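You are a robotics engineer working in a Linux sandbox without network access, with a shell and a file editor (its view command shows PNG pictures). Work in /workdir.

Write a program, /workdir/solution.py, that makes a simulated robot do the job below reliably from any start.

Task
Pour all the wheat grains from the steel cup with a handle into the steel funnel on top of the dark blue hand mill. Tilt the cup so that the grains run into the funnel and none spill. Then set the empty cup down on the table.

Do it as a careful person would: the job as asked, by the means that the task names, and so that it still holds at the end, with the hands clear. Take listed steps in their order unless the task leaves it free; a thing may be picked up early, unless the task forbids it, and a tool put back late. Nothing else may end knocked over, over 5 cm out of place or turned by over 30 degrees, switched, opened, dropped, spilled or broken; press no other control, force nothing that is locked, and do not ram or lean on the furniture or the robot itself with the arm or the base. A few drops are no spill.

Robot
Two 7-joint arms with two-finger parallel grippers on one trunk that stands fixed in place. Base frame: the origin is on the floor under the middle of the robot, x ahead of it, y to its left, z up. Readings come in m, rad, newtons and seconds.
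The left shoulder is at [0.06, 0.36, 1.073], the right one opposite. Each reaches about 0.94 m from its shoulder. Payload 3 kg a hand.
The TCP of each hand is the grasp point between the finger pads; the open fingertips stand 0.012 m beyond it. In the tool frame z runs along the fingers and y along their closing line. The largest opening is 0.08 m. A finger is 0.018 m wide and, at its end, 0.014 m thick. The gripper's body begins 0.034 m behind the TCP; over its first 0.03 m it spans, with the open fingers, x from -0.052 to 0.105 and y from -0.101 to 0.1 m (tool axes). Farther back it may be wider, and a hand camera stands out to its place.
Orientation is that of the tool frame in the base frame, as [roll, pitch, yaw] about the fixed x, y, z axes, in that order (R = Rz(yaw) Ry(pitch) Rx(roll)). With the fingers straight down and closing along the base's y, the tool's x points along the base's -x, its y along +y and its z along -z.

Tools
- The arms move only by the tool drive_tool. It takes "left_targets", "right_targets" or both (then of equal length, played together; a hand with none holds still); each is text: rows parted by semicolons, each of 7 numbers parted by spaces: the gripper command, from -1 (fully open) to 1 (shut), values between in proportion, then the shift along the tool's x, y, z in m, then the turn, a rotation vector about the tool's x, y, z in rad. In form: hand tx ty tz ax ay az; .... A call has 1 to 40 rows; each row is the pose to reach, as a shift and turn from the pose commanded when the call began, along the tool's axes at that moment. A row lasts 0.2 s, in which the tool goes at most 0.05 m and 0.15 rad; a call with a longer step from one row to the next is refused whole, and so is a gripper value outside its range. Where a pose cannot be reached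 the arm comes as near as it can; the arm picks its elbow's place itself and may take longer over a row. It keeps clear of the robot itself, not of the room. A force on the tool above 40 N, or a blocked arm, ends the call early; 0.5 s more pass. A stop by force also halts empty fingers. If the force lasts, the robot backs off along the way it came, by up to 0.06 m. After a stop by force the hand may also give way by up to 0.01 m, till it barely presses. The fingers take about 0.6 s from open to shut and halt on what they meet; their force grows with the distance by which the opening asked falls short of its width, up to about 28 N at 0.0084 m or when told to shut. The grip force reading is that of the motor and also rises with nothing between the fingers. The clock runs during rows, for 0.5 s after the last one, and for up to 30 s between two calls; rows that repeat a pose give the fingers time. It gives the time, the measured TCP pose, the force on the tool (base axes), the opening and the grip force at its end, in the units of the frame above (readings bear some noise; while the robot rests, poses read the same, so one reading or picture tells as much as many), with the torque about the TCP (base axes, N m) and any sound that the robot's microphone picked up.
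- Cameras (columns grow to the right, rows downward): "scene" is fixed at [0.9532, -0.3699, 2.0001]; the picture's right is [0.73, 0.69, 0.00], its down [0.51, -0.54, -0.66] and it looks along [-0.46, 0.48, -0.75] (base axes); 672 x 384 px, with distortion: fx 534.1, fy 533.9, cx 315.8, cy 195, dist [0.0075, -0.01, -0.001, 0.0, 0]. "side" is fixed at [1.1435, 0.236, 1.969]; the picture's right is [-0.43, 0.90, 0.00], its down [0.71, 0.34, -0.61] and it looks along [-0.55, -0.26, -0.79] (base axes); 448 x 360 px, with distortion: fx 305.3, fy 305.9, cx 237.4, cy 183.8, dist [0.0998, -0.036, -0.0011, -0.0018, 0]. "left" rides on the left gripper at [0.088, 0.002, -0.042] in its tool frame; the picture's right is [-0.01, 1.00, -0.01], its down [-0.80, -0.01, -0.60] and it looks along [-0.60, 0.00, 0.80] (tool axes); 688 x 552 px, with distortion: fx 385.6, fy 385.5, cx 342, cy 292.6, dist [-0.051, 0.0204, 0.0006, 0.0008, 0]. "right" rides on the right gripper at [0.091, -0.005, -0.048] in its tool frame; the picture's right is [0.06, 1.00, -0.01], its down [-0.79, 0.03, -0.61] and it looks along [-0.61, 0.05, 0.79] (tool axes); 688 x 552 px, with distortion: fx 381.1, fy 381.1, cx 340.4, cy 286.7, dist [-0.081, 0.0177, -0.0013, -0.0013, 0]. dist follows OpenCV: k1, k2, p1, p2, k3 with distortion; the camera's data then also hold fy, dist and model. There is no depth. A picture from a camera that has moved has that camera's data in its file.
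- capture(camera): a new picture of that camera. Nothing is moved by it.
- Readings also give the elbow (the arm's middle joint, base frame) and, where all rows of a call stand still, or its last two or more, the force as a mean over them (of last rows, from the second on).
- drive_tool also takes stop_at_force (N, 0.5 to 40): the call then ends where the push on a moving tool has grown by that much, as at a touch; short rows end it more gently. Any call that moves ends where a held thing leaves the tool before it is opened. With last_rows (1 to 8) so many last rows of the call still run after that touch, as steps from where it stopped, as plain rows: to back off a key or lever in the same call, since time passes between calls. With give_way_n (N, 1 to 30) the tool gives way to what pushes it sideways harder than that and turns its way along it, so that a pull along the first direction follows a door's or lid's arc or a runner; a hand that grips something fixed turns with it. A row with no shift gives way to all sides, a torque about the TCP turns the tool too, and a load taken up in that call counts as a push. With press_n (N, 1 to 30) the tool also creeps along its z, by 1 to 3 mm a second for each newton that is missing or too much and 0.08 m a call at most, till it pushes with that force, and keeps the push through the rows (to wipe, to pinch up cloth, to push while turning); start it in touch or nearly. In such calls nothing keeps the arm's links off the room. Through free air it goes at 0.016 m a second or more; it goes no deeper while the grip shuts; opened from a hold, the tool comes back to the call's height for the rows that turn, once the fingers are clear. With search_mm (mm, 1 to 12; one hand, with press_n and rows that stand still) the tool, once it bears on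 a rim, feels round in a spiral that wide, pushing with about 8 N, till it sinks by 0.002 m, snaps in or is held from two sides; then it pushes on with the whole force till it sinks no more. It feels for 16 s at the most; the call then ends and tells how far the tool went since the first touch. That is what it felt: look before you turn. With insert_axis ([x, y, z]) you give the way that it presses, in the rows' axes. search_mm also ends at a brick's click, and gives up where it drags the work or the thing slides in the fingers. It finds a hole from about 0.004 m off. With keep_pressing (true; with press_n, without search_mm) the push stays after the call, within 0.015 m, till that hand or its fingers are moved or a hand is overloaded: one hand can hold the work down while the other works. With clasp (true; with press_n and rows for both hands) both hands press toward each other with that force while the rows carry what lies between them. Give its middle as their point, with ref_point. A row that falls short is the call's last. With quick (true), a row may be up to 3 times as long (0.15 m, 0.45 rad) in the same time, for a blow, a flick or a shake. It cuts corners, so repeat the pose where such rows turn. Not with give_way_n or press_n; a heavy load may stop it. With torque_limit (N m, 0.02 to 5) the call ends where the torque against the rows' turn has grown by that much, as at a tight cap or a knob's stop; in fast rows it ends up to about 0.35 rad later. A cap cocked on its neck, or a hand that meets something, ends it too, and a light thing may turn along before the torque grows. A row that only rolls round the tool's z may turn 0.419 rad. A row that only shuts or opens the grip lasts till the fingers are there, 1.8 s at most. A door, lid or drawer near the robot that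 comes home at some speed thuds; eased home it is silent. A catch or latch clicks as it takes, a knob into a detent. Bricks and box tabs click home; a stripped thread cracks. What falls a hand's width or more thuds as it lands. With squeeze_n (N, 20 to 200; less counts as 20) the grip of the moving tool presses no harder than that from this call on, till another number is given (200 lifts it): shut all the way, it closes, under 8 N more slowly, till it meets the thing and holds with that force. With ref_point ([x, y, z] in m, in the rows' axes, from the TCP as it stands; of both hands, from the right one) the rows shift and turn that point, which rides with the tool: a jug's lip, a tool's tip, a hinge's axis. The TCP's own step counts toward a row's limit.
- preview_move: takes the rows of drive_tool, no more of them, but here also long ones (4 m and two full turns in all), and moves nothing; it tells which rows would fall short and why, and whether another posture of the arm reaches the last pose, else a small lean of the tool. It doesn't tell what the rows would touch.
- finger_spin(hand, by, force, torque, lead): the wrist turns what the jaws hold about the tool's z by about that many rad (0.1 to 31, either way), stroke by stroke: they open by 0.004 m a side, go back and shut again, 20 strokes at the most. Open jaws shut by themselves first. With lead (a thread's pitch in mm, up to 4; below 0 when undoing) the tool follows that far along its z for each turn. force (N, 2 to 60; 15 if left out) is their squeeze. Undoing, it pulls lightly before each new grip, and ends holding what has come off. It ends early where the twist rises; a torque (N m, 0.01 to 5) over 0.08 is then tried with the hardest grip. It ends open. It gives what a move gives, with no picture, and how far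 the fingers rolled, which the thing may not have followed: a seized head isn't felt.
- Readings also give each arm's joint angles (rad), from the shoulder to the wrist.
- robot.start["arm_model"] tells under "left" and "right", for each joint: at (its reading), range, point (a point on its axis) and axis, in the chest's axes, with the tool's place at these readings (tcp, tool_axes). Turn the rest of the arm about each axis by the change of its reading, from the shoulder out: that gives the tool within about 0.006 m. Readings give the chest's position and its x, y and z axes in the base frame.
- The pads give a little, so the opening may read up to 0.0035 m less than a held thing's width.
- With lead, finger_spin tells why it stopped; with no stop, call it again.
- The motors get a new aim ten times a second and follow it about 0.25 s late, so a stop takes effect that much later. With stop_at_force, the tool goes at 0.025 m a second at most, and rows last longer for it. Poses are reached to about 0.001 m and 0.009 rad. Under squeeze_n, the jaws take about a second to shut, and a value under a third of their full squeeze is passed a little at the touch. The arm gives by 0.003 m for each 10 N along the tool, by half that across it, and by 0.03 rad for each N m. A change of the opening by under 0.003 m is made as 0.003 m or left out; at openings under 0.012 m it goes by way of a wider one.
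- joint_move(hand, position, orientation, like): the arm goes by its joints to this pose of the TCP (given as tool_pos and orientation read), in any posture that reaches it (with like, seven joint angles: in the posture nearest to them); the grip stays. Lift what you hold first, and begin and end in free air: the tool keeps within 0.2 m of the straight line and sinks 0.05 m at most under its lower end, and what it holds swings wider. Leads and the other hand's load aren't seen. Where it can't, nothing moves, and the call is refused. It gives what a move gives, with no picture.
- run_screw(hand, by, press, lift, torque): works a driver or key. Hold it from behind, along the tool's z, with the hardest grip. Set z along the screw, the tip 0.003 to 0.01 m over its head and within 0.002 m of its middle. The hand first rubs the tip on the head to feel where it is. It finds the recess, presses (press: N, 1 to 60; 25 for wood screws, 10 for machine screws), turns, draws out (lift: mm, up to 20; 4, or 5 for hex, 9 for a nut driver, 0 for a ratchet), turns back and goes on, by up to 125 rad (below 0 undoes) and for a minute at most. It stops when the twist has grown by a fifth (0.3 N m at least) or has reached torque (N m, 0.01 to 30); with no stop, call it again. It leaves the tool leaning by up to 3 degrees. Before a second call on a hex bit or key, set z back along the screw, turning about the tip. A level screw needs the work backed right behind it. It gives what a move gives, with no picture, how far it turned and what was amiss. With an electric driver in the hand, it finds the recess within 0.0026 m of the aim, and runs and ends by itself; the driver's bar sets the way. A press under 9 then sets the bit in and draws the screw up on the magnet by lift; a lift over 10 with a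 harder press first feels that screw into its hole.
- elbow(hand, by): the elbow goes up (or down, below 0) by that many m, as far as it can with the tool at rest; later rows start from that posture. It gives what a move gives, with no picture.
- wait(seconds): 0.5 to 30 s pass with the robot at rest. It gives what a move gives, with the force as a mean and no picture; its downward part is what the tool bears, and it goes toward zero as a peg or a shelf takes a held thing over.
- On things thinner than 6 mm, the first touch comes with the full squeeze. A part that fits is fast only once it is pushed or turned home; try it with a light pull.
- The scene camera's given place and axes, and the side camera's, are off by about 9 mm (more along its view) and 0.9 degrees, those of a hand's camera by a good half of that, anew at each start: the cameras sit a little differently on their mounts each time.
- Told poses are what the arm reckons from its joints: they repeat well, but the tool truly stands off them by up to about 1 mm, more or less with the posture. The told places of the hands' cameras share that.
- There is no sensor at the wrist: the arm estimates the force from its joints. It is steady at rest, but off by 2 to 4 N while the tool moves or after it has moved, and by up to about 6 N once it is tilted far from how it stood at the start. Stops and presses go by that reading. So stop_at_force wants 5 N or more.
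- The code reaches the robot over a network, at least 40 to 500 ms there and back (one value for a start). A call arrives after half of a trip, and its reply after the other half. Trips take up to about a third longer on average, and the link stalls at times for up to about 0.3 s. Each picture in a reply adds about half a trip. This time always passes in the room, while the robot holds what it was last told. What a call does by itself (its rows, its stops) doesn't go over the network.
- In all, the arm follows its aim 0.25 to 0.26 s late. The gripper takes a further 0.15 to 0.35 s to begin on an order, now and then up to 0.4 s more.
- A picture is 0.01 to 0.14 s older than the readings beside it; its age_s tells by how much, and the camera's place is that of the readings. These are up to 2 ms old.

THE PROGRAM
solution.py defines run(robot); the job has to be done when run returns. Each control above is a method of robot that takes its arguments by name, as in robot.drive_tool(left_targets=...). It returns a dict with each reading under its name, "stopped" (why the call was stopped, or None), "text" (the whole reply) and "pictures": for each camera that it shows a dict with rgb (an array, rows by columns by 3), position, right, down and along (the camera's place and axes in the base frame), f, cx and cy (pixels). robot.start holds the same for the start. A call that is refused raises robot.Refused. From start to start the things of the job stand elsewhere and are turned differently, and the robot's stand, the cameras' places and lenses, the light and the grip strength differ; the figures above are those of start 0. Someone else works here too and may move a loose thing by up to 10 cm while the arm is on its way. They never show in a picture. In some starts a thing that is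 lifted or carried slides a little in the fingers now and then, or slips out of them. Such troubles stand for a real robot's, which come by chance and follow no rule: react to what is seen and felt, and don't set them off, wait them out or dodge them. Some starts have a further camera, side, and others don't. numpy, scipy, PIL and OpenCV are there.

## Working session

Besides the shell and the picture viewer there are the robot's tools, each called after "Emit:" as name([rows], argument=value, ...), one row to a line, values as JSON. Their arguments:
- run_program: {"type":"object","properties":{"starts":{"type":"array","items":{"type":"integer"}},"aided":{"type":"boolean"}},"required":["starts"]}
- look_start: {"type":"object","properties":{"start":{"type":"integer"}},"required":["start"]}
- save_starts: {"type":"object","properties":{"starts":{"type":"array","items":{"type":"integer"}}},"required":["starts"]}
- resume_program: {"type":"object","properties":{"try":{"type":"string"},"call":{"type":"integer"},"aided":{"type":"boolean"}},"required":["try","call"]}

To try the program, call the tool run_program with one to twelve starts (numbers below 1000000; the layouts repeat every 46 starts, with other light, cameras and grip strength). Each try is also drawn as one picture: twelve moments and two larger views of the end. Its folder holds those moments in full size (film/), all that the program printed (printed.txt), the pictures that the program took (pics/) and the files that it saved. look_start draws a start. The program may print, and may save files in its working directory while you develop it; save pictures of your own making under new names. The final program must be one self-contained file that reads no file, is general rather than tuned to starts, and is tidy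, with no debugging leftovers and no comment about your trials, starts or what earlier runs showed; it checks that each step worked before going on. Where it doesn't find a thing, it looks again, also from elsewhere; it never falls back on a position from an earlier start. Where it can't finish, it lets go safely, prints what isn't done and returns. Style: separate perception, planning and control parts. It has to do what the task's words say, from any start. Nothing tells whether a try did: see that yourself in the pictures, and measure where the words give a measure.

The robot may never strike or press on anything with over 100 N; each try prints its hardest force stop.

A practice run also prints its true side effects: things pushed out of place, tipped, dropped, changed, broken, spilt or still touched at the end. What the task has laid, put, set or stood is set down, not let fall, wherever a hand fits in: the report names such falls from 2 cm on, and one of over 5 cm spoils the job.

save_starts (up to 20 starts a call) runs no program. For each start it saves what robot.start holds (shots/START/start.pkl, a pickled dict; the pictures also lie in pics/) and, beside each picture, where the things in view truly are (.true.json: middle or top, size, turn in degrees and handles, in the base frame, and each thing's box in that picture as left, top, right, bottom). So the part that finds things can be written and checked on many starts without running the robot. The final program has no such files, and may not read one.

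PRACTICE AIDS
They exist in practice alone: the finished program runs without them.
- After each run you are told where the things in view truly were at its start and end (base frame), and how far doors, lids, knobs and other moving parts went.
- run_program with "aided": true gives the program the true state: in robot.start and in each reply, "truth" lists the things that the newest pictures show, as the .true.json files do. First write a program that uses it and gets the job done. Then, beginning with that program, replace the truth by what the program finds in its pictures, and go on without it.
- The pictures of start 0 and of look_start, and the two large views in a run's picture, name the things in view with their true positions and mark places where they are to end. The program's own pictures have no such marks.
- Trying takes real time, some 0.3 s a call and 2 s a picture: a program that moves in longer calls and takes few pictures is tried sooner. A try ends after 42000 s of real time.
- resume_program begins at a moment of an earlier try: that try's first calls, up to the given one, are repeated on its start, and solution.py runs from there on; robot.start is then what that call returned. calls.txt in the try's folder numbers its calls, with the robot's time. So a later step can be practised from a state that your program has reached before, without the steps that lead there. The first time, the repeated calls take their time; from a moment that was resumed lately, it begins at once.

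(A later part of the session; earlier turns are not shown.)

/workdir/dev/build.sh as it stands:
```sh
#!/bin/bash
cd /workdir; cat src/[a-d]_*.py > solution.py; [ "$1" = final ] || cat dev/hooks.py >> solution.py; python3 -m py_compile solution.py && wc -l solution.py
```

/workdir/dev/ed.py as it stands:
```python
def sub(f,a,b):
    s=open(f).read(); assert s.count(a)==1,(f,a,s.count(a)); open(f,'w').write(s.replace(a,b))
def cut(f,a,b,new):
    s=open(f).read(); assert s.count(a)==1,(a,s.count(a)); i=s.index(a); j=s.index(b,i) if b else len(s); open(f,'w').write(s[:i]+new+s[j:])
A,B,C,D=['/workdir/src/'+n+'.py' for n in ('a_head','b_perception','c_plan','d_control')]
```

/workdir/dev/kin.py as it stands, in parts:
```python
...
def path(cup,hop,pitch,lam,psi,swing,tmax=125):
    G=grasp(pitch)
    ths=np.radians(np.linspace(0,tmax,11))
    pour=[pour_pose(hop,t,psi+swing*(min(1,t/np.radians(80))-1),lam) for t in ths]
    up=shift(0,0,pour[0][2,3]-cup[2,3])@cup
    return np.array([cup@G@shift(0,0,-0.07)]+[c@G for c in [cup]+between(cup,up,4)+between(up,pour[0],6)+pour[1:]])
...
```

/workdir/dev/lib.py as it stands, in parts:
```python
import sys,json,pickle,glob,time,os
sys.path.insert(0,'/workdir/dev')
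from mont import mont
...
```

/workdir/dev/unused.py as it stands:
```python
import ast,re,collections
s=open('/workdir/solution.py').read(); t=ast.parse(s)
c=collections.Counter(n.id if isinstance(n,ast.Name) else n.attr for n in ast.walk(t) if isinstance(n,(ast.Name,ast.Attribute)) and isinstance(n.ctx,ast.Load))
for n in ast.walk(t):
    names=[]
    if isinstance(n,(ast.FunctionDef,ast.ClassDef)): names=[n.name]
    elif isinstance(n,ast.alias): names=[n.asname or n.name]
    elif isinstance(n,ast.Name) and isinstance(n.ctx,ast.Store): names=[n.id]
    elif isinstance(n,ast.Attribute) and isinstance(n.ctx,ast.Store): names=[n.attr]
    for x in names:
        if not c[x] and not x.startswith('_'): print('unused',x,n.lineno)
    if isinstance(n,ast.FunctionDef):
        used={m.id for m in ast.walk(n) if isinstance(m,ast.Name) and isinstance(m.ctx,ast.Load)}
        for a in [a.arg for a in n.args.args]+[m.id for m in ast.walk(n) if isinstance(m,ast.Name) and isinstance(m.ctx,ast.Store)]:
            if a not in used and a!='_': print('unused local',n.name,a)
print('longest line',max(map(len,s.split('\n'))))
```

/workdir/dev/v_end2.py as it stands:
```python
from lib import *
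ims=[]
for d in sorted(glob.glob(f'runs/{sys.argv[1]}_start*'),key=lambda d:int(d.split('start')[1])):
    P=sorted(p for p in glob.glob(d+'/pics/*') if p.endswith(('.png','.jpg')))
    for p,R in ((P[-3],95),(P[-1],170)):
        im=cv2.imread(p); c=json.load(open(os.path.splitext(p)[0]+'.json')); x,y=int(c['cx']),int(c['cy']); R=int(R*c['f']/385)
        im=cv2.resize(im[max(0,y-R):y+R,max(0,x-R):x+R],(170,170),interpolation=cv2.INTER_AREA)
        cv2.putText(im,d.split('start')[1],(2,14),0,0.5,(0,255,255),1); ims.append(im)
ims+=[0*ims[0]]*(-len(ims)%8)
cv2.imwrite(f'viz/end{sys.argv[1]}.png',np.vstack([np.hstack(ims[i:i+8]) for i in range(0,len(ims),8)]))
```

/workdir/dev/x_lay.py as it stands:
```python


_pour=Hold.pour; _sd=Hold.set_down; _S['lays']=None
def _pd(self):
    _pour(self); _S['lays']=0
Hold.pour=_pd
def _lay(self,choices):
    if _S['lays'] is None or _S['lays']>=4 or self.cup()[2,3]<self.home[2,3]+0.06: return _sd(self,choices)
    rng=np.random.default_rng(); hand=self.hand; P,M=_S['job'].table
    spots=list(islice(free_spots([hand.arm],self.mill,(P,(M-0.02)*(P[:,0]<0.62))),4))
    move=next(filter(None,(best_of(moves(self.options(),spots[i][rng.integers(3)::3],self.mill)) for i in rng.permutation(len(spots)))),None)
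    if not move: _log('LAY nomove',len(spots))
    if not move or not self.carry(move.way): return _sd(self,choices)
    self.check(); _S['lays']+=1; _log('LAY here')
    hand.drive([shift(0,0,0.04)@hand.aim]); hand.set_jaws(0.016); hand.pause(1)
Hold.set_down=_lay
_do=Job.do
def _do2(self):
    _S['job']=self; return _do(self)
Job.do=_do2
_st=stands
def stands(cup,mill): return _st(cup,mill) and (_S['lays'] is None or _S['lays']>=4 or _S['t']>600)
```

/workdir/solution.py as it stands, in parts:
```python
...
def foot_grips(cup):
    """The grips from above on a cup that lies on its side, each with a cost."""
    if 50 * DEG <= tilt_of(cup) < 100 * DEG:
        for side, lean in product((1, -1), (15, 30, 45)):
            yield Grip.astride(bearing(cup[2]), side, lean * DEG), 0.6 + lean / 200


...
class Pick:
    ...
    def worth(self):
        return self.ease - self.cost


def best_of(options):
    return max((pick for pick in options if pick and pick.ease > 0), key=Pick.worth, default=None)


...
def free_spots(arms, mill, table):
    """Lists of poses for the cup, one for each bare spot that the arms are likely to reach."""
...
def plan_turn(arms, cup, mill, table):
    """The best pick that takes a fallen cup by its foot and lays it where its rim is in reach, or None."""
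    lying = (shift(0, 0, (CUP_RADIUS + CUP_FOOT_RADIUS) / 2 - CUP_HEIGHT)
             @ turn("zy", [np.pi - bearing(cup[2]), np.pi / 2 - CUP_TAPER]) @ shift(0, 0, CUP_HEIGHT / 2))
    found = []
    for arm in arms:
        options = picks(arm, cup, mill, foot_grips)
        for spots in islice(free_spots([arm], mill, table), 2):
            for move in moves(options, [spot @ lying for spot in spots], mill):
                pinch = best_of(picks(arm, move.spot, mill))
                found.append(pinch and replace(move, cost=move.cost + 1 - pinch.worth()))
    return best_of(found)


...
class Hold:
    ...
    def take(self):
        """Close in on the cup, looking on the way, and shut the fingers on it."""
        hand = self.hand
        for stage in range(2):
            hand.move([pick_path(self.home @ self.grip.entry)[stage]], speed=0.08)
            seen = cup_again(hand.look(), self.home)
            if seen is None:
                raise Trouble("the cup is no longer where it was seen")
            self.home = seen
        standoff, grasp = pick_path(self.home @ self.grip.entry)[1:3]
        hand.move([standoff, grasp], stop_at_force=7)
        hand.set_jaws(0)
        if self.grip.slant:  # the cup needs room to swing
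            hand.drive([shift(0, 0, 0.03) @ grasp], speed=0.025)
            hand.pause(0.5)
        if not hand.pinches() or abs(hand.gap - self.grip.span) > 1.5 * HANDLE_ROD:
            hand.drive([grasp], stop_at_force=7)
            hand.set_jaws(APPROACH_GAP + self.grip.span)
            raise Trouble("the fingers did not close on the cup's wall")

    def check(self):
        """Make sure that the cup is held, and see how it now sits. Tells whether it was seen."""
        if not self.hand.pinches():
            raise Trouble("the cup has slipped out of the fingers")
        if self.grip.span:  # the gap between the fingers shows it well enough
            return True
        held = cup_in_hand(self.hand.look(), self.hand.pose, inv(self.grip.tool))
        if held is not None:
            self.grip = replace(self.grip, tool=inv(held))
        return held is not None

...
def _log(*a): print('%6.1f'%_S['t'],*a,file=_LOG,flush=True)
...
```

View /workdir/runs/044_start345/film.png

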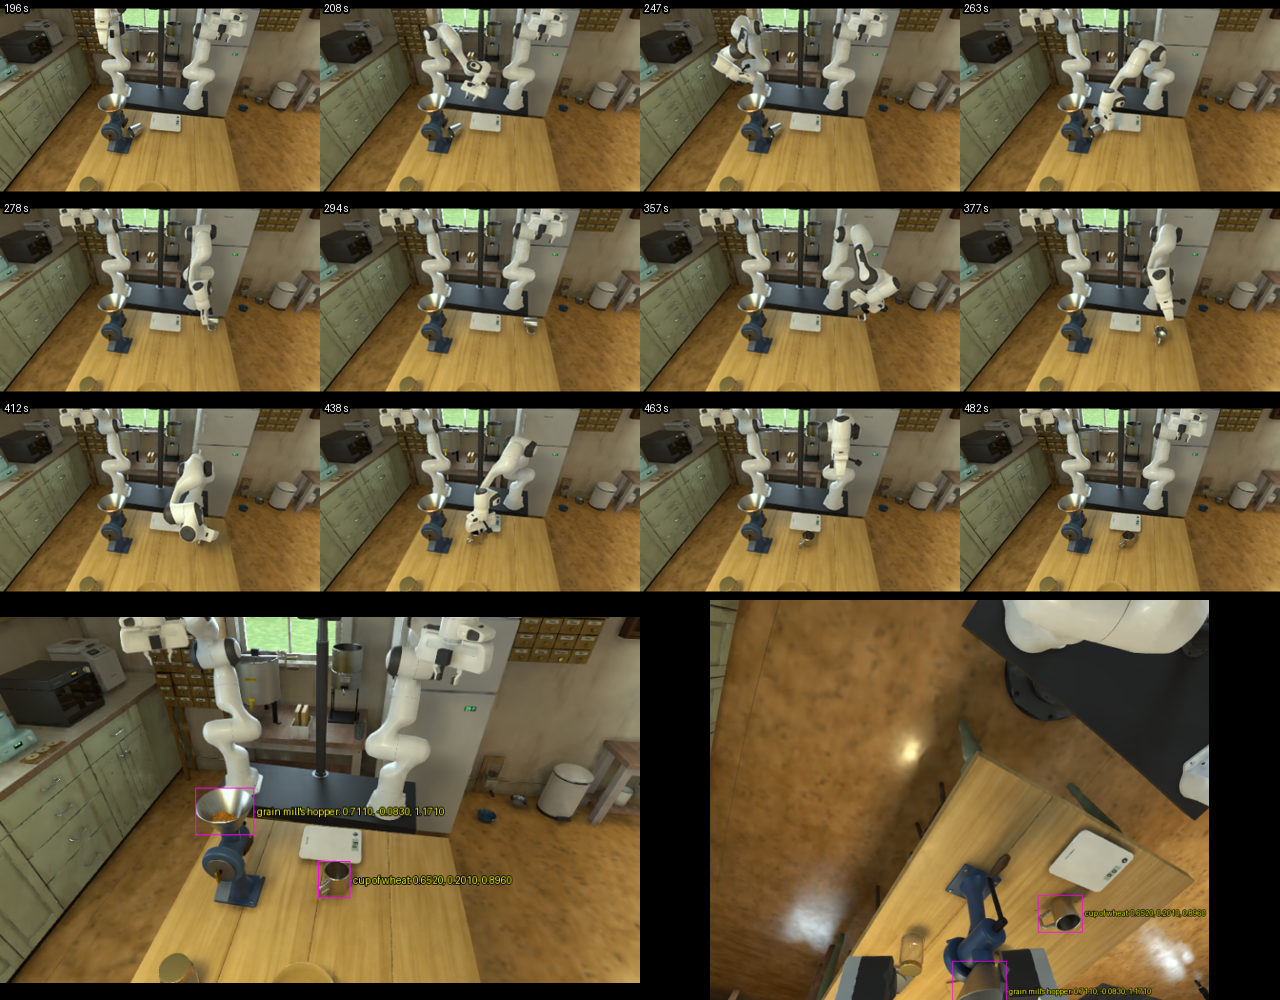

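```bash
cd /workdir; cat > /tmp/e.py <<'EOF'
import sys; sys.path.insert(0,'/workdir/dev')
from ed import *
sub(C,'''        for spots in islice(free_spots([arm], mill, table), 2):
''','''        for spots in islice(free_spots(arms, mill, table), 3):
''')
sub(D,'''the fingers did not close on the cup's wall''','''the fingers did not get a proper hold of the cup''')
EOF
python3 /tmp/e.py; cat > dev/x_foot.py <<'EOF'


_pr=plan_rescue; _pt=plan_turn; _S['turned']=False
def plan_rescue(*a):
    t=_time.process_time(); p=_pt(*a); t=_time.process_time()-t; r=_pr(*a)
    _log('TURN',p and round(p.worth(),2),'RESCUE',r and round(r.worth(),2),'%.1fs'%t)
    if p and not _S['turned']: _S['turned']=True; return p
    _S['turned']=False; return best_of([p,r])
def plan_turn(*a): return None
EOF
dev/build.sh; sed 's/>=4/>=3/g; s/>600/>700/' dev/x_lay.py >> solution.py; cat dev/x_foot.py >> solution.py; python3 -m py_compile solution.py
```

```text
1364 solution.py
```

Emit:
run_program(starts=[51,52,54,64,56,82], aided=true)

```text
start 51: the program ran to its end; ended at 589 s after 272 calls; force stops 0; side effects: wheat cup was dropped, not set down; picture: runs/045_start51/film.png
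truly, at the start (base frame, m): cup of wheat middle [0.704, 0.084, 0.904], turned -44.0 degrees; grain mill's hopper middle [0.735, -0.133, 1.179], turned 1.0 degrees
truly, at the end (base frame, m): cup of wheat middle [0.507, 0.354, 0.904], turned 139.0 degrees; grain mill's hopper middle [0.735, -0.133, 1.179], turned 1.0 degrees
truly, parts that move: grain mill crank turns from 0 (shut) to 360 (open) degrees: 0 at the start, 0 to 1.3 on the way, 1.3 at the end; burr screw turns from 0 (shut) to 90 (open) degrees: 0 at the start, 0 to 0 on the way, 0 at the end; grain mill crank grip turns from 0 (shut) to 360 (open) degrees: 0 at the start, -0.8 to 0 on the way, -0.8 at the end; kitchen scale tare button slides from 0 (shut) to 2 (open) mm: -0 at the start, -0 to -0 on the way, -0 at the end; table right north drawer slides from 0 (shut) to 288 (open) mm: 0 at the start, 0 to 0 on the way, 0 at the end
The wheat is in the funnel and the empty cup stands on the table.

start 52: the program ran to its end; ended at 279 s after 145 calls; force stops 0; side effects: wheat cup was dropped, not set down; picture: runs/045_start52/film.png
truly, at the start (base frame, m): cup of wheat middle [0.863, 0.299, 0.899], turned -62.0 degrees; grain mill's hopper middle [0.717, -0.139, 1.174], turned 5.0 degrees
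truly, at the end (base frame, m): cup of wheat middle [0.468, 0.376, 0.899], turned 21.0 degrees; grain mill's hopper middle [0.717, -0.139, 1.174], turned 5.0 degrees
truly, parts that move: grain mill crank turns from 0 (shut) to 360 (open) degrees: 0 at the start, 0 to 0 on the way, 0 at the end; burr screw turns from 0 (shut) to 90 (open) degrees: 0 at the start, 0 to 0 on the way, 0 at the end; kitchen scale tare button slides from 0 (shut) to 2 (open) mm: -0 at the start, -0 to -0 on the way, -0 at the end; grain mill crank grip turns from 0 (shut) to 360 (open) degrees: 0 at the start, 0 to 0 on the way, 0 at the end
The wheat is in the funnel and the empty cup stands on the table.

start 54: the program ran to its end; ended at 515 s after 245 calls; force stops 0; side effects: wheat cup was dropped, not set down; picture: runs/045_start54/film.png
truly, at the start (base frame, m): cup of wheat middle [0.675, 0.248, 0.899], turned 76.0 degrees; grain mill's hopper middle [0.667, -0.213, 1.174], turned 5.0 degrees
truly, at the end (base frame, m): cup of wheat middle [0.474, 0.295, 0.899], turned -5.0 degrees; grain mill's hopper middle [0.667, -0.213, 1.174], turned 5.0 degrees
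truly, parts that move: burr screw turns from 0 (shut) to 90 (open) degrees: 0 at the start, 0 to 0 on the way, 0 at the end; grain mill crank turns from 0 (shut) to 360 (open) degrees: 0 at the start, 0 to 0 on the way, 0 at the end; kitchen scale tare button slides from 0 (shut) to 2 (open) mm: -0 at the start, -0 to -0 on the way, -0 at the end; grain mill crank grip turns from 0 (shut) to 360 (open) degrees: 0 at the start, 0 to 0 on the way, 0 at the end; table right north drawer slides from 0 (shut) to 288 (open) mm: 0 at the start, 0 to 0 on the way, 0 at the end
Gripping anew, because the cup is not seen where the fingers should hold it.
While setting the cup down: the cup has slipped out of the fingers.
The wheat is in the funnel and the empty cup stands on the table.

start 64: the program ran to its end; ended at 273 s after 143 calls; force stops 0; side effects: wheat cup was dropped, not set down; picture: runs/045_start64/film.png
truly, at the start (base frame, m): cup of wheat middle [0.728, 0.267, 0.894], turned 126.0 degrees; grain mill's hopper middle [0.693, -0.184, 1.169], turned -2.0 degrees
truly, at the end (base frame, m): cup of wheat middle [0.519, 0.359, 0.894], turned 178.0 degrees; grain mill's hopper middle [0.693, -0.184, 1.169], turned -2.0 degrees
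truly, parts that move: grain mill crank turns from 0 (shut) to 360 (open) degrees: 0 at the start, 0 to 0 on the way, 0 at the end; burr screw turns from 0 (shut) to 90 (open) degrees: 0 at the start, 0 to 0 on the way, 0 at the end; kitchen scale tare button slides from 0 (shut) to 2 (open) mm: -0 at the start, -0 to -0 on the way, -0 at the end; grain mill crank grip turns from 0 (shut) to 360 (open) degrees: 0 at the start, 0 to 0 on the way, 0 at the end
The wheat is in the funnel and the empty cup stands on the table.

start 56: the program ran to its end; ended at 647 s after 283 calls; force stops 0; side effects: wheat cup tipped; picture: runs/045_start56/film.png
truly, at the start (base frame, m): cup of wheat middle [0.819, -0.043, 0.901], turned -175.0 degrees; grain mill's hopper middle [0.691, -0.177, 1.176], turned -6.0 degrees
truly, at the end (base frame, m): grain mill's hopper middle [0.691, -0.177, 1.176], turned -6.0 degrees
truly, parts that move: grain mill crank turns from 0 (shut) to 360 (open) degrees: 0 at the start, 0 to 0 on the way, 0 at the end; burr screw turns from 0 (shut) to 90 (open) degrees: 0 at the start, 0 to 0 on the way, 0 at the end; grain mill crank grip turns from 0 (shut) to 360 (open) degrees: 0 at the start, -0.4 to 0 on the way, -0.4 at the end; kitchen scale tare button slides from 0 (shut) to 2 (open) mm: -0 at the start, -0 to -0 on the way, -0 at the end; table left south drawer slides from 0 (shut) to 288 (open) mm: 0 at the start, 0 to 0 on the way, 0 at the end; tortilla press lever turns from -8 (shut) to 95 (open) degrees: 95 at the start, 95 to 95 on the way, 95 at the end
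While setting the cup down: the cup has slipped out of the fingers.
While setting the cup down: the cup has slipped out of the fingers.
Looking again, because the left hand did not get through (stopped in row 4 (left hand): the held thing left the tool; the commanded pose is now the measured one).
Not done: the cup was not found on the table. The cup has been poured.

start 82: the program ran to its end; ended at 468 s after 233 calls; force stops 0; side effects: wheat cup was dropped, not set down; picture: runs/045_start82/film.png
truly, at the start (base frame, m): cup of wheat middle [0.869, 0.096, 0.901], turned 101.0 degrees; grain mill's hopper middle [0.635, -0.461, 1.176], turned -4.0 degrees
truly, at the end (base frame, m): cup of wheat middle [0.406, 0.012, 0.901], turned -153.0 degrees; grain mill's hopper middle [0.635, -0.461, 1.176], turned -4.0 degrees
truly, parts that move: grain mill crank turns from 0 (shut) to 360 (open) degrees: 0 at the start, 0 to 0 on the way, 0 at the end; burr screw turns from 0 (shut) to 90 (open) degrees: 0 at the start, 0 to 0 on the way, 0 at the end; table right north drawer slides from 0 (shut) to 288 (open) mm: 0 at the start, 0 to 0 on the way, 0 at the end; kitchen scale tare button slides from 0 (shut) to 2 (open) mm: -0 at the start, -0 to -0 on the way, -0 at the end; grain mill crank grip turns from 0 (shut) to 360 (open) degrees: 0 at the start, 0 to 0 on the way, 0 at the end
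The wheat is in the funnel and the empty cup stands on the table.
```

```bash
cd /workdir; for s in 51 52 54 64 56 82; do echo == $s; grep "LAY\|TURN\|fallen_cup\|left the tool\|PLAN" runs/045_start$s/log.txt | sed 's/q \[.*\]  room/room/' | cut -c1-120 | sed -n '/LAY/,$p'; done
```

```text
== 51
 168.7 LAY here
 185.0 TURN None RESCUE 0.84 0.3s
 185.0 PLAN left ease 0.97 cost 0.13 side 1 pitch 70 ang 128 spot [0.524 0.338 0.946]
 221.3 LAY here
 240.9 SEE 51 fallen_cup tilt 85.8 true 85 err [-0. -1. -1.]
 240.9 TURN 0.3 RESCUE 0.94 2.3s
 240.9 PLAN left ease 1.00 cost 0.70 side 1 pitch -15 ang 114 spot [0.639 0.157 0.901]
 291.2 LAY nomove 4
 333.0 SEE 61 fallen_cup tilt 88.3 true 85 err [0. 0. 1.]
 333.0 TURN 0.2 RESCUE 0.92 1.3s
 333.0 PLAN left ease 1.00 cost 0.08 side -1 pitch 79 ang 247 spot [0.508 0.462 0.946]
 388.8 LAY here
 411.0 SEE 71 fallen_cup tilt 86.3 true 85 err [ 0. -1. -1.]
 411.0 TURN 0.29 RESCUE -0.02 2.2s
 411.0 PLAN left ease 1.00 cost 0.71 side 1 pitch -15 ang 245 spot [0.66  0.236 0.901]
 499.2 SEE 81 fallen_cup tilt 86.1 true 85 err [-1. -2.  1.]
 499.2 TURN 0.27 RESCUE 0.97 1.5s
 499.2 PLAN left ease 1.00 cost 0.03 side -1 pitch 79 ang 115 spot [0.524 0.338 0.946]
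 547.8 drive l [0.661 0.214 0.956] room 0.077 gap 0.004 F [-2. -1. -2.] {'stopped': 'stopped in row 6 (left hand): the h
== 52
 156.3 LAY here
 174.7 TURN None RESCUE 0.98 0.3s
 174.7 PLAN right ease 1.00 cost 0.02 side 1 pitch 79 ang 128 spot [0.68  0.127 0.941]
 207.3 LAY here
 224.0 TURN None RESCUE 0.95 0.4s
 224.0 PLAN right ease 1.00 cost 0.05 side 1 pitch 79 ang 128 spot [0.68  0.127 0.941]
 251.3 LAY here
== 54
 143.1 LAY here
 171.3 SEE 43 fallen_cup tilt 86.4 true 85 err [-1.  0.  0.]
 171.3 TURN -0.32 RESCUE 0.63 3.7s
 171.3 PLAN left ease 0.43 cost 0.75 side -1 pitch -15 ang 113 spot [ 0.599 -0.007  0.894]
 219.5 LAY nomove 4
 278.6 SEE 54 fallen_cup tilt 79.1 true 85 err [-4. -2. -0.]
 278.6 TURN None RESCUE 0.76 0.3s
 278.6 PLAN right ease 1.00 cost 0.24 side -1 pitch 79 ang 127 spot [0.432 0.198 0.94 ]
 334.3 LAY here
 358.8 SEE 63 fallen_cup tilt 86.8 true 85 err [-1.  1.  2.]
 358.8 TURN -0.24 RESCUE 0.97 3.4s
 358.8 PLAN left ease 0.49 cost 0.73 side 1 pitch -15 ang 112 spot [0.597 0.111 0.894]
 405.8 LAY nomove 4
 407.8 drive l [0.521 0.185 1.021] room 0.187 gap 0.0563 F [-4.  1.  0.] {'stopped': 'stopped in row 7 (left hand): the 
 430.0 SEE 70 fallen_cup tilt 65.6 true 64 err [-0.  2.  2.]
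 430.0 TURN 0.26 RESCUE 0.97 1.9s
 430.0 PLAN right ease 1.00 cost 0.03 side -1 pitch 79 ang 122 spot [0.624 0.05  0.94 ]
 486.8 LAY here
== 64
 132.9 LAY here
 153.0 TURN None RESCUE 0.9 0.3s
 153.0 PLAN right ease 1.00 cost 0.10 side -1 pitch 79 ang 200 spot [ 0.428 -0.003  0.935]
 190.3 LAY here
 210.4 TURN None RESCUE 0.97 0.3s
 210.4 PLAN left ease 1.00 cost 0.03 side -1 pitch 79 ang 164 spot [0.524 0.337 0.935]
 245.4 LAY here
== 56
 142.4 LAY nomove 4
 176.1 TURN None RESCUE 0.96 0.3s
 176.1 PLAN left ease 1.00 cost 0.04 side 1 pitch 79 ang 164 spot [0.496 0.418 0.943]
 207.0 drive l [0.559 0.442 1.03 ] room 0.199 gap 0.0 F [-1.  0.  1.] {'stopped': 'stopped in row 20 (left hand): the he
 228.9 SEE 55 fallen_cup tilt 85.9 true 85 err [-3. -2.  0.]
 228.9 TURN 0.21 RESCUE 0.98 1.9s
 228.9 PLAN left ease 1.00 cost 0.79 side 1 pitch -30 ang 115 spot [0.419 0.197 0.898]
 277.2 drive l [0.61  0.382 0.942] room 0.089 gap 0.0562 F [-1.  1.  0.] {'stopped': 'stopped in row 4 (left hand): the 
 301.0 SEE 62 fallen_cup tilt 86.5 true 85 err [-3. -1.  0.]
 301.0 TURN 0.23 RESCUE 0.98 1.5s
 301.0 PLAN left ease 1.00 cost 0.02 side -1 pitch 79 ang 247 spot [0.712 0.15  0.943]
 357.8 LAY here
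 389.6 SEE 74 fallen_cup NONE
 435.0 SEE 75 fallen_cup NONE
 508.9 SEE 81 fallen_cup NONE
 553.0 SEE 82 fallen_cup NONE
 610.4 SEE 83 fallen_cup NONE
== 82
 131.1 LAY here
 148.7 TURN None RESCUE 0.99 0.3s
 148.7 PLAN left ease 1.00 cost 0.01 side 1 pitch 79 ang 164 spot [ 0.472 -0.005  0.941]
 181.7 LAY here
 197.4 TURN None RESCUE 0.99 0.3s
 197.4 PLAN left ease 1.00 cost 0.01 side -1 pitch 79 ang 128 spot [0.588 0.099 0.941]
 223.9 LAY here
 263.4 SEE 68 fallen_cup tilt 86.9 true 85 err [ 1.  0. -1.]
 263.4 TURN 0.3 RESCUE 0.97 2.8s
 263.4 PLAN left ease 1.00 cost 0.70 side 1 pitch -15 ang 113 spot [ 0.659 -0.038  0.896]
 369.2 SEE 81 fallen_cup tilt 85.5 true 85 err [ 1.  0. -1.]
 369.2 TURN 0.3 RESCUE 0.98 2.5s
 369.2 PLAN right ease 1.00 cost 0.02 side -1 pitch 79 ang 247 spot [0.428 0.023 0.941]
```

```bash
cd /workdir; f(){ awk -v a=$2 -v b=$3 '$1>=a && $1<=b' runs/045_start$1/log.txt | grep -v " joint " | sed 's/q \[.*\]  room/room/' | cut -c1-135; echo; }; f 54 205 262; f 54 392 418; f 56 268 290; f 56 352 375; f 82 300 330; f 51 440 470
```

```text
 208.4 drive l [0.468 0.22  1.074] room 0.178 gap 0.0799 F [-1. -0.  1.] 
 208.4 SEE 45 cup_again tilt 86.7 true 85 err [-3.  2.  2.]
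 210.8 drive l [0.502 0.207 0.962] room 0.098 gap 0.0799 F [-1. -0.  1.] 
 210.8 SEE 46 cup_again tilt 86.8 true 85 err [-3.  1.  2.]
 214.6 drive l [0.521 0.199 0.895] room 0.032 gap 0.0799 F [-2.  1.  1.] 
 216.3 drive l [0.521 0.198 0.895] room 0.032 gap 0.0658 F [0. 0. 1.] 
 219.5 drive l [0.521 0.198 1.048] room 0.185 gap 0.0658 F [-1. -0. -2.] 
 219.5 LAY nomove 4
 226.5 drive l [0.661 0.028 1.002] room 0.104 gap 0.0655 F [-2. -1. -2.] 
 230.5 drive l [0.66  0.028 0.921] room 0.054 gap 0.0655 F [-2. -0. -2.] 
 233.8 drive l [0.661 0.028 0.895] room 0.030 gap 0.0655 F [-2. -1. -1.] {'stopped': "stopped in row 14 (left hand): the force on the t
 235.3 drive l [0.661 0.028 0.895] room 0.030 gap 0.0795 F [-2. -1. -1.] 
 237.7 drive l [0.681 0.04  0.961] room 0.094 gap 0.0795 F [-2. -1. -4.] 
 239.5 drive l [0.717 0.06  1.074] room 0.145 gap 0.0795 F [-3. -2. -3.] 
 243.4 SEE 47 locate_cups [array([ 0.574, -0.038,  0.94 ]), array([ 0.937, -0.134,  0.94 ])] true ([0.644, -0.008, 0.883], 85)
 243.4 SEE 48 locate_newcomers [array([0.59 , 0.004, 0.894])] true ([0.644, -0.008, 0.883], 85)
 247.5 SEE 49 find NONE
 249.1 SEE 50 find NONE
 252.8 SEE 51 find NONE
 257.2 SEE 52 find NONE

 395.0 drive l [0.439 0.259 1.075] room 0.180 gap 0.0795 F [-2. -0.  0.] 
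 395.0 SEE 65 cup_again tilt 87.0 true 85 err [-1. -1.  4.]
 397.4 drive l [0.477 0.259 0.964] room 0.130 gap 0.0795 F [-2.  1.  1.] 
 397.4 SEE 66 cup_again tilt 86.5 true 85 err [-1. -0.  3.]
 401.1 drive l [0.499 0.26  0.896] room 0.062 gap 0.0795 F [-3. -0.  3.] 
 402.7 drive l [0.498 0.26  0.896] room 0.062 gap 0.0664 F [-3.  0.  3.] 
 405.8 drive l [0.498 0.259 1.048] room 0.214 gap 0.0664 F [-4. -0. -4.] 
 405.8 LAY nomove 4
 407.8 drive l [0.521 0.185 1.021] room 0.187 gap 0.0563 F [-4.  1.  0.] {'stopped': 'stopped in row 7 (left hand): the held thing left
 409.0 drive l [0.52  0.185 1.047] room 0.212 gap 0.0 F [-1. -1. -2.] 
 410.8 drive l [0.52  0.185 1.047] room 0.212 gap 0.0799 F [-1. -1. -2.] 
 415.1 SEE 67 locate_cups [] true ([0.481, 0.111, 0.891], 64)
 415.1 SEE 68 locate_newcomers [array([0.435, 0.104, 0.894])] true ([0.481, 0.111, 0.891], 64)

 270.1 drive l [0.581 0.408 0.954] room 0.100 gap 0.08 F [-1.  2.  1.] 
 270.1 SEE 58 cup_again tilt 85.0 true 85 err [1. 1. 1.]
 273.9 drive l [0.611 0.382 0.896] room 0.043 gap 0.08 F [0. 2. 2.] 
 276.0 drive l [0.61  0.382 0.896] room 0.043 gap 0.0661 F [0. 2. 2.] 
 277.2 drive l [0.61  0.382 0.942] room 0.089 gap 0.0562 F [-1.  1.  0.] {'stopped': 'stopped in row 4 (left hand): the held thing left
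 279.9 drive l [0.61  0.382 1.051] room 0.198 gap 0.0 F [-1. -0.  0.] 
 281.8 drive l [0.61  0.382 1.05 ] room 0.196 gap 0.08 F [-0. -1. -0.] 
 288.3 SEE 59 locate_cups [] true ([0.615, 0.35, 0.885], 85)
 288.3 SEE 60 locate_newcomers [array([0.595, 0.334, 0.897])] true ([0.615, 0.35, 0.885], 85)

 357.8 drive l [ 0.439 -0.19   1.026] room 0.097 gap 0.0053 F [-1.  1. -2.] 
 357.8 SEE 68 cup_in_hand tilt 1.7 true 2 err [-2. -0. -0.] rot [ 0.1 -1.3 -0. ] pos [-12.3 -32.2 -25.9]
 357.8 LAY here
 359.2 drive l [ 0.439 -0.19   1.067] room 0.113 gap 0.0053 F [ 1.  0. -2.] 
 360.5 drive l [ 0.439 -0.19   1.067] room 0.113 gap 0.0163 F [ 1.  1. -1.] {'heard': 'thud'}
 362.1 wait r [ 0.321 -0.449  1.453] room 0.325 gap 0.0357 F [-0. -0.  0.] 
 363.7 drive l [ 0.439 -0.19   1.067] room 0.113 gap 0.0363 F [ 1.  1. -0.] 
 367.4 SEE 69 locate_cups [] true ([0.561, 0.162, 0.025], 85)
 367.4 SEE 70 locate_newcomers [] true ([0.561, 0.162, 0.025], 85)
 371.5 SEE 71 locate_cups [] true ([0.561, 0.162, 0.025], 85)
 371.5 SEE 72 locate_newcomers [array([ 0.63 , -0.216,  0.897]), array([0.3  , 0.109, 0.897])] true ([0.561, 0.162, 0.025], 85)

 300.8 drive l [0.569 0.069 0.964] room 0.129 gap 0.0796 F [-1. -1.  2.] 
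 300.8 SEE 71 cup_again tilt 86.8 true 85 err [ 1. -0.  1.]
 304.8 drive l [0.547 0.062 0.897] room 0.062 gap 0.0796 F [-1. -2.  2.] 
 306.5 drive l [0.547 0.062 0.897] room 0.062 gap 0.0664 F [-1. -1.  2.] 
 309.7 drive l [0.547 0.062 1.05 ] room 0.215 gap 0.0664 F [-1. -2. -0.] 
 312.4 drive l [0.695 0.023 1.002] room 0.165 gap 0.0664 F [-2. -1.  0.] 
 316.5 drive l [0.694 0.024 0.923] room 0.086 gap 0.0664 F [-1. -2.  2.] 
 320.0 drive l [0.695 0.023 0.896] room 0.060 gap 0.066 F [-0. -1.  0.] {'stopped': "stopped in row 14 (left hand): the force on the to
 321.7 drive l [0.694 0.023 0.896] room 0.060 gap 0.08 F [ 0. -1.  1.] 
 324.1 drive l [0.707 0.044 0.963] room 0.127 gap 0.08 F [-1. -3.  0.] 
 325.8 drive l [0.726 0.08  1.075] room 0.238 gap 0.08 F [-0. -1.  1.] 

 442.7 drive l [0.381 0.369 1.099] room 0.120 gap 0.0799 F [-1. -2.  1.] 
 445.0 drive l [0.489 0.42  1.079] room 0.222 gap 0.0799 F [-1. -3.  1.] 
 445.0 SEE 73 cup_again tilt 86.1 true 85 err [ 1. -1.  1.]
 447.4 drive l [0.452 0.429 0.966] room 0.125 gap 0.0799 F [-1. -2.  2.] 
 447.4 SEE 74 cup_again tilt 86.3 true 85 err [ 1. -1.  1.]
 451.4 drive l [0.43  0.434 0.901] room 0.060 gap 0.0799 F [-1. -2.  2.] 
 453.5 drive l [0.43  0.434 0.901] room 0.060 gap 0.0663 F [-1. -2.  2.] 
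 456.7 drive l [0.43  0.434 1.054] room 0.164 gap 0.0663 F [-1. -1. -1.] 
 461.3 drive l [0.66  0.165 1.008] room 0.097 gap 0.0663 F [-0. -1. -1.] 
 465.3 drive l [0.66  0.165 0.928] room 0.087 gap 0.0663 F [-1. -3. -0.] 
 468.8 drive l [0.66  0.165 0.9  ] room 0.058 gap 0.066 F [-1. -2. -1.] {'stopped': "stopped in row 15 (left hand): the force on the to
```

```bash
cd /workdir; cat > /tmp/e.py <<'EOF'
import sys; sys.path.insert(0,'/workdir/dev')
from ed import *
sub(C,'''    """The grips from above on a cup that lies on its side, each with a cost."""''',
      '''    """The grips from above on a cup that lies on its side. They are shallow, hence their high cost."""''')
sub(C,'''0.6 + lean / 200''','''0.8 + lean / 200''')
sub(D,'''        if self.grip.span:  # the gap between the fingers shows it well enough''','''        if self.grip.span:  # held by its foot, the cup turns its mouth away from the camera''')
EOF
python3 /tmp/e.py; dev/build.sh final; python3 dev/unused.py; cp solution.py dev/final_046.py; cp -r src dev/src_046; diff dev/final_040.py solution.py
```

```text
1302 solution.py
unused run 1292
longest line 118
534c534
<     """A pinch on the cup's wall. The cup's frame has its x toward the handle."""
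---
>     """A pinch on the cup's wall, or a grip across its foot. The cup's frame has its x toward the handle."""
538a539
>     span: float = 0.0  # of the cup's foot, if the fingers lie on both sides of it
553a555,561
>     @classmethod
>     def astride(cls, angle, side, lean):
>         """The grip across the foot, from this angle to the handle and with the hand leaning off the mouth."""
>         tool = (turn("z", angle) @ shift(0.003, 0, 2 * CUP_HEEL - CUP_HEIGHT)
>                 @ turn("zy", [(1 - side) * np.pi / 2, lean - np.pi / 2]))
>         return cls(tool, tool, 0.0, side, 2 * CUP_FOOT_RADIUS)
> 
589c597
< def grips(cup):
---
> def wall_grips(cup):
606a615,621
> def foot_grips(cup):
>     """The grips from above on a cup that lies on its side. They are shallow, hence their high cost."""
>     if 50 * DEG <= tilt_of(cup) < 100 * DEG:
>         for side, lean in product((1, -1), (15, 30, 45)):
>             yield Grip.astride(bearing(cup[2]), side, lean * DEG), 0.8 + lean / 200
> 
> 
742c757
< def picks(arm, cup, mill):
---
> def picks(arm, cup, mill, grips=wall_grips):
743a759,760
>     if not any(grips(cup)):
>         return []
843a861,874
> def plan_turn(arms, cup, mill, table):
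>     """The best pick that takes a fallen cup by its foot and lays it where its rim is in reach, or None."""
>     lying = (shift(0, 0, (CUP_RADIUS + CUP_FOOT_RADIUS) / 2 - CUP_HEIGHT)
>              @ turn("zy", [np.pi - bearing(cup[2]), np.pi / 2 - CUP_TAPER]) @ shift(0, 0, CUP_HEIGHT / 2))
>     found = []
>     for arm in arms:
>         options = picks(arm, cup, mill, foot_grips)
>         for spots in islice(free_spots(arms, mill, table), 3):
>             for move in moves(options, [spot @ lying for spot in spots], mill):
>                 pinch = best_of(picks(arm, move.spot, mill))
>                 found.append(pinch and replace(move, cost=move.cost + 1 - pinch.worth()))
>     return best_of(found)
> 
> 
847c878
<         return plan_rescue(arms, cup, mill, table)
---
>         return best_of([plan_rescue(arms, cup, mill, table), plan_turn(arms, cup, mill, table)])
1006c1037
<         """Close in on the cup, looking on the way, and pinch its wall."""
---
>         """Close in on the cup, looking on the way, and shut the fingers on it."""
1020c1051
<         if not hand.pinches() or hand.gap > 1.5 * HANDLE_ROD:
---
>         if not hand.pinches() or abs(hand.gap - self.grip.span) > 1.5 * HANDLE_ROD:
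1022,1023c1053,1054
<             hand.set_jaws(APPROACH_GAP)
<             raise Trouble("the fingers did not close on the cup's wall")
---
>             hand.set_jaws(APPROACH_GAP + self.grip.span)
>             raise Trouble("the fingers did not get a proper hold of the cup")
1028a1060,1061
>         if self.grip.span:  # held by its foot, the cup turns its mouth away from the camera
>             return True
1110c1143
<         hand.set_jaws(APPROACH_GAP)
---
>         hand.set_jaws(APPROACH_GAP + self.grip.span)
1229c1262
<         hand.set_jaws(APPROACH_GAP + pick.grip.slant)
---
>         hand.set_jaws(APPROACH_GAP + pick.grip.slant + pick.grip.span)
```

Emit:
run_program(starts=[346,347,348,349,350,351,352,353,354,355,356,357])

```text
start 346: the program ran to its end; ended at 161 s after 69 calls; force stops 0; side effects: none; picture: runs/046_start346/film.png
truly, at the start (base frame, m): cup of wheat middle [0.694, 0.148, 0.901], turned -138.0 degrees; grain mill's hopper middle [0.686, -0.086, 1.176], turned 1.0 degrees
truly, at the end (base frame, m): cup of wheat middle [0.694, 0.147, 0.901], turned -137.0 degrees; grain mill's hopper middle [0.686, -0.086, 1.176], turned 1.0 degrees
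truly, parts that move: grain mill crank turns from 0 (shut) to 360 (open) degrees: 0 at the start, 0 to 0 on the way, 0 at the end; burr screw turns from 0 (shut) to 90 (open) degrees: 0 at the start, 0 to 0 on the way, 0 at the end; grain mill crank grip turns from 0 (shut) to 360 (open) degrees: 0 at the start, 0 to 0 on the way, 0 at the end; kitchen scale tare button slides from 0 (shut) to 2 (open) mm: -0 at the start, -0 to -0 on the way, -0 at the end
The wheat is in the funnel and the empty cup stands on the table.

start 347: the program ran to its end; ended at 222 s after 91 calls; force stops 0; side effects: none; picture: runs/046_start347/film.png
truly, at the start (base frame, m): cup of wheat middle [0.693, 0.483, 0.901], turned 79.0 degrees; grain mill's hopper middle [0.726, -0.086, 1.176], turned 4.0 degrees
truly, at the end (base frame, m): cup of wheat middle [0.474, 0.025, 0.901], turned 31.0 degrees; grain mill's hopper middle [0.726, -0.086, 1.176], turned 4.0 degrees
truly, parts that move: grain mill crank turns from 0 (shut) to 360 (open) degrees: 0 at the start, 0 to 0 on the way, 0 at the end; burr screw turns from 0 (shut) to 90 (open) degrees: 0 at the start, 0 to 0 on the way, 0 at the end; kitchen scale tare button slides from 0 (shut) to 2 (open) mm: -0 at the start, -0 to -0 on the way, -0 at the end; grain mill crank grip turns from 0 (shut) to 360 (open) degrees: 0 at the start, 0 to 0 on the way, 0 at the end; table left south drawer slides from 0 (shut) to 288 (open) mm: 0 at the start, 0 to 0 on the way, 0 at the end
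The wheat is in the funnel and the empty cup stands on the table.

start 348: the program ran to its end; ended at 185 s after 93 calls; force stops 0; side effects: none; picture: runs/046_start348/film.png
truly, at the start (base frame, m): cup of wheat middle [0.843, 0.268, 0.906], turned 138.0 degrees; grain mill's hopper middle [0.715, -0.265, 1.182], turned -7.0 degrees
truly, at the end (base frame, m): cup of wheat middle [0.536, 0.2, 0.906], turned -59.0 degrees; grain mill's hopper middle [0.715, -0.265, 1.182], turned -7.0 degrees
truly, parts that move: grain mill crank turns from 0 (shut) to 360 (open) degrees: 0 at the start, 0 to 0 on the way, 0 at the end; burr screw turns from 0 (shut) to 90 (open) degrees: 0 at the start, 0 to 0 on the way, 0 at the end; table right north drawer slides from 0 (shut) to 288 (open) mm: 0 at the start, 0 to 0 on the way, 0 at the end; kitchen scale tare button slides from 0 (shut) to 2 (open) mm: -0 at the start, -0 to -0 on the way, -0 at the end; grain mill crank grip turns from 0 (shut) to 360 (open) degrees: 0 at the start, 0 to 0 on the way, 0 at the end
The wheat is in the funnel and the empty cup stands on the table.

start 349: the program ran to its end; ended at 253 s after 125 calls; force stops 0; side effects: none; picture: runs/046_start349/film.png
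truly, at the start (base frame, m): cup of wheat middle [0.637, 0.286, 0.905], turned 104.0 degrees; grain mill's hopper middle [0.741, -0.16, 1.18], turned 4.0 degrees
truly, at the end (base frame, m): cup of wheat middle [0.625, 0.01, 0.905], turned -118.0 degrees; grain mill's hopper middle [0.741, -0.16, 1.18], turned 4.0 degrees
truly, parts that move: grain mill crank turns from 0 (shut) to 360 (open) degrees: 0 at the start, 0 to 0 on the way, 0 at the end; burr screw turns from 0 (shut) to 90 (open) degrees: 0 at the start, 0 to 0 on the way, 0 at the end; kitchen scale tare button slides from 0 (shut) to 2 (open) mm: -0 at the start, -0 to -0 on the way, -0 at the end; grain mill crank grip turns from 0 (shut) to 360 (open) degrees: 0 at the start, 0 to 0 on the way, 0 at the end; table right north drawer slides from 0 (shut) to 288 (open) mm: 0 at the start, 0 to 0 on the way, 0 at the end
Gripping anew, because the cup has slid toward the fingertips.
The wheat is in the funnel and the empty cup stands on the table.

start 350: the program ran to its end; ended at 197 s after 95 calls; force stops 0; side effects: none; picture: runs/046_start350/film.png
truly, at the start (base frame, m): cup of wheat middle [0.76, 0.307, 0.893], turned -8.0 degrees; grain mill's hopper middle [0.734, -0.096, 1.168], turned 5.0 degrees
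truly, at the end (base frame, m): cup of wheat middle [0.471, -0.042, 0.893], turned -91.0 degrees; grain mill's hopper middle [0.734, -0.096, 1.168], turned 5.0 degrees
truly, parts that move: grain mill crank turns from 0 (shut) to 360 (open) degrees: 0 at the start, 0 to 0 on the way, 0 at the end; burr screw turns from 0 (shut) to 90 (open) degrees: 0 at the start, 0 to 0 on the way, 0 at the end; kitchen scale tare button slides from 0 (shut) to 2 (open) mm: -0 at the start, -0 to -0 on the way, -0 at the end; grain mill crank grip turns from 0 (shut) to 360 (open) degrees: 0 at the start, 0 to 0 on the way, 0 at the end
The wheat is in the funnel and the empty cup stands on the table.

start 351: the program ran to its end; ended at 200 s after 103 calls; force stops 0; side effects: none; picture: runs/046_start351/film.png
truly, at the start (base frame, m): cup of wheat middle [0.651, -0.055, 0.912], turned -100.0 degrees; grain mill's hopper middle [0.684, -0.214, 1.187], turned -7.0 degrees
truly, at the end (base frame, m): cup of wheat middle [0.712, 0.063, 0.912], turned -60.0 degrees; grain mill's hopper middle [0.684, -0.214, 1.187], turned -7.0 degrees
truly, parts that move: grain mill crank turns from 0 (shut) to 360 (open) degrees: 0 at the start, 0 to 0 on the way, 0 at the end; burr screw turns from 0 (shut) to 90 (open) degrees: 0 at the start, 0 to 0 on the way, 0 at the end; grain mill crank grip turns from 0 (shut) to 360 (open) degrees: 0 at the start, 0 to 0 on the way, 0 at the end; kitchen scale tare button slides from 0 (shut) to 2 (open) mm: -0 at the start, -0 to -0 on the way, -0 at the end
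The wheat is in the funnel and the empty cup stands on the table.

start 352: the program ran to its end; ended at 187 s after 92 calls; force stops 0; side effects: none; picture: runs/046_start352/film.png
truly, at the start (base frame, m): cup of wheat middle [0.718, 0.317, 0.902], turned -17.0 degrees; grain mill's hopper middle [0.714, -0.101, 1.178], turned 6.0 degrees
truly, at the end (base frame, m): cup of wheat middle [0.433, -0.014, 0.902], turned -61.0 degrees; grain mill's hopper middle [0.714, -0.101, 1.178], turned 6.0 degrees
truly, parts that move: grain mill crank turns from 0 (shut) to 360 (open) degrees: 0 at the start, 0 to 0 on the way, 0 at the end; burr screw turns from 0 (shut) to 90 (open) degrees: 0 at the start, 0 to 0 on the way, 0 at the end; kitchen scale tare button slides from 0 (shut) to 2 (open) mm: -0 at the start, -0 to -0 on the way, -0 at the end; grain mill crank grip turns from 0 (shut) to 360 (open) degrees: 0 at the start, 0 to 0 on the way, 0 at the end
The wheat is in the funnel and the empty cup stands on the table.

start 353: the program ran to its end; ended at 188 s after 91 calls; force stops 0; side effects: none; picture: runs/046_start353/film.png
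truly, at the start (base frame, m): cup of wheat middle [0.732, 0.239, 0.909], turned 85.0 degrees; grain mill's hopper middle [0.732, -0.082, 1.184], turned 5.0 degrees
truly, at the end (base frame, m): cup of wheat middle [0.446, -0.04, 0.909], turned -91.0 degrees; grain mill's hopper middle [0.732, -0.082, 1.184], turned 5.0 degrees
truly, parts that move: grain mill crank turns from 0 (shut) to 360 (open) degrees: 0 at the start, 0 to 0 on the way, 0 at the end; burr screw turns from 0 (shut) to 90 (open) degrees: 0 at the start, 0 to 0 on the way, 0 at the end; kitchen scale tare button slides from 0 (shut) to 2 (open) mm: -0 at the start, -0 to -0 on the way, -0 at the end; grain mill crank grip turns from 0 (shut) to 360 (open) degrees: 0 at the start, 0 to 0 on the way, 0 at the end; table left south drawer slides from 0 (shut) to 288 (open) mm: 0 at the start, 0 to 0 on the way, 0 at the end
The wheat is in the funnel and the empty cup stands on the table.

start 354: the program ran to its end; ended at 178 s after 92 calls; force stops 0; side effects: none; picture: runs/046_start354/film.png
truly, at the start (base frame, m): cup of wheat middle [0.819, 0.178, 0.897], turned -36.0 degrees; grain mill's hopper middle [0.675, -0.19, 1.172], turned -6.0 degrees
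truly, at the end (base frame, m): cup of wheat middle [0.427, -0.025, 0.897], turned -59.0 degrees; grain mill's hopper middle [0.675, -0.19, 1.172], turned -6.0 degrees
truly, parts that move: grain mill crank turns from 0 (shut) to 360 (open) degrees: 0 at the start, 0 to 0 on the way, 0 at the end; burr screw turns from 0 (shut) to 90 (open) degrees: 0 at the start, 0 to 0 on the way, 0 at the end; grain mill crank grip turns from 0 (shut) to 360 (open) degrees: 0 at the start, 0 to 0 on the way, 0 at the end; kitchen scale tare button slides from 0 (shut) to 2 (open) mm: -0 at the start, -0 to -0 on the way, -0 at the end; table right north drawer slides from 0 (shut) to 288 (open) mm: 0 at the start, 0 to 0 on the way, 0 at the end
The wheat is in the funnel and the empty cup stands on the table.

start 355: the program ran to its end; ended at 211 s after 101 calls; force stops 0; side effects: none; picture: runs/046_start355/film.png
truly, at the start (base frame, m): cup of wheat middle [0.747, 0.051, 0.903], turned 150.0 degrees; grain mill's hopper middle [0.747, -0.068, 1.178], turned 4.0 degrees
truly, at the end (base frame, m): cup of wheat middle [0.695, 0.114, 0.903], turned -90.0 degrees; grain mill's hopper middle [0.747, -0.068, 1.178], turned 4.0 degrees
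truly, parts that move: grain mill crank turns from 0 (shut) to 360 (open) degrees: 0 at the start, 0 to 0 on the way, 0 at the end; burr screw turns from 0 (shut) to 90 (open) degrees: 0 at the start, 0 to 0 on the way, 0 at the end; grain mill crank grip turns from 0 (shut) to 360 (open) degrees: 0 at the start, 0 to 0 on the way, 0 at the end; kitchen scale tare button slides from 0 (shut) to 2 (open) mm: -0 at the start, -0 to -0 on the way, -0 at the end; table left south drawer slides from 0 (shut) to 288 (open) mm: 0 at the start, 0 to 0 on the way, 0 at the end
The wheat is in the funnel and the empty cup stands on the table.

start 356: the program ran to its end; ended at 200 s after 92 calls; force stops 0; side effects: none; picture: runs/046_start356/film.png
truly, at the start (base frame, m): cup of wheat middle [0.771, 0.43, 0.912], turned -7.0 degrees; grain mill's hopper middle [0.688, -0.15, 1.187], turned 2.0 degrees
truly, at the end (base frame, m): cup of wheat middle [0.436, 0.287, 0.912], turned -62.0 degrees; grain mill's hopper middle [0.688, -0.15, 1.187], turned 2.0 degrees
truly, parts that move: grain mill crank turns from 0 (shut) to 360 (open) degrees: 0 at the start, 0 to 0 on the way, 0 at the end; burr screw turns from 0 (shut) to 90 (open) degrees: 0 at the start, 0 to 0 on the way, 0 at the end; kitchen scale tare button slides from 0 (shut) to 2 (open) mm: -0 at the start, -0 to -0 on the way, -0 at the end; grain mill crank grip turns from 0 (shut) to 360 (open) degrees: 0 at the start, 0 to 0 on the way, 0 at the end
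The wheat is in the funnel and the empty cup stands on the table.

start 357: the program ran to its end; ended at 133 s after 68 calls; force stops 0; side effects: none; picture: runs/046_start357/film.png
truly, at the start (base frame, m): cup of wheat middle [0.712, 0.088, 0.907], turned 82.0 degrees; grain mill's hopper middle [0.641, -0.251, 1.182], turned -6.0 degrees
truly, at the end (base frame, m): cup of wheat middle [0.712, 0.088, 0.907], turned 81.0 degrees; grain mill's hopper middle [0.641, -0.251, 1.182], turned -6.0 degrees
truly, parts that move: burr screw turns from 0 (shut) to 90 (open) degrees: 0 at the start, 0 to 0 on the way, 0 at the end; grain mill crank turns from 0 (shut) to 360 (open) degrees: 0 at the start, 0 to 0 on the way, 0 at the end; grain mill crank grip turns from 0 (shut) to 360 (open) degrees: 0 at the start, 0 to 0 on the way, 0 at the end; kitchen scale tare button slides from 0 (shut) to 2 (open) mm: -0 at the start, -0 to -0 on the way, -0 at the end
The wheat is in the funnel and the empty cup stands on the table.
```

```bash
cd /workdir; dev/py dev/v_end2.py 046
```

```text
(no output)
```

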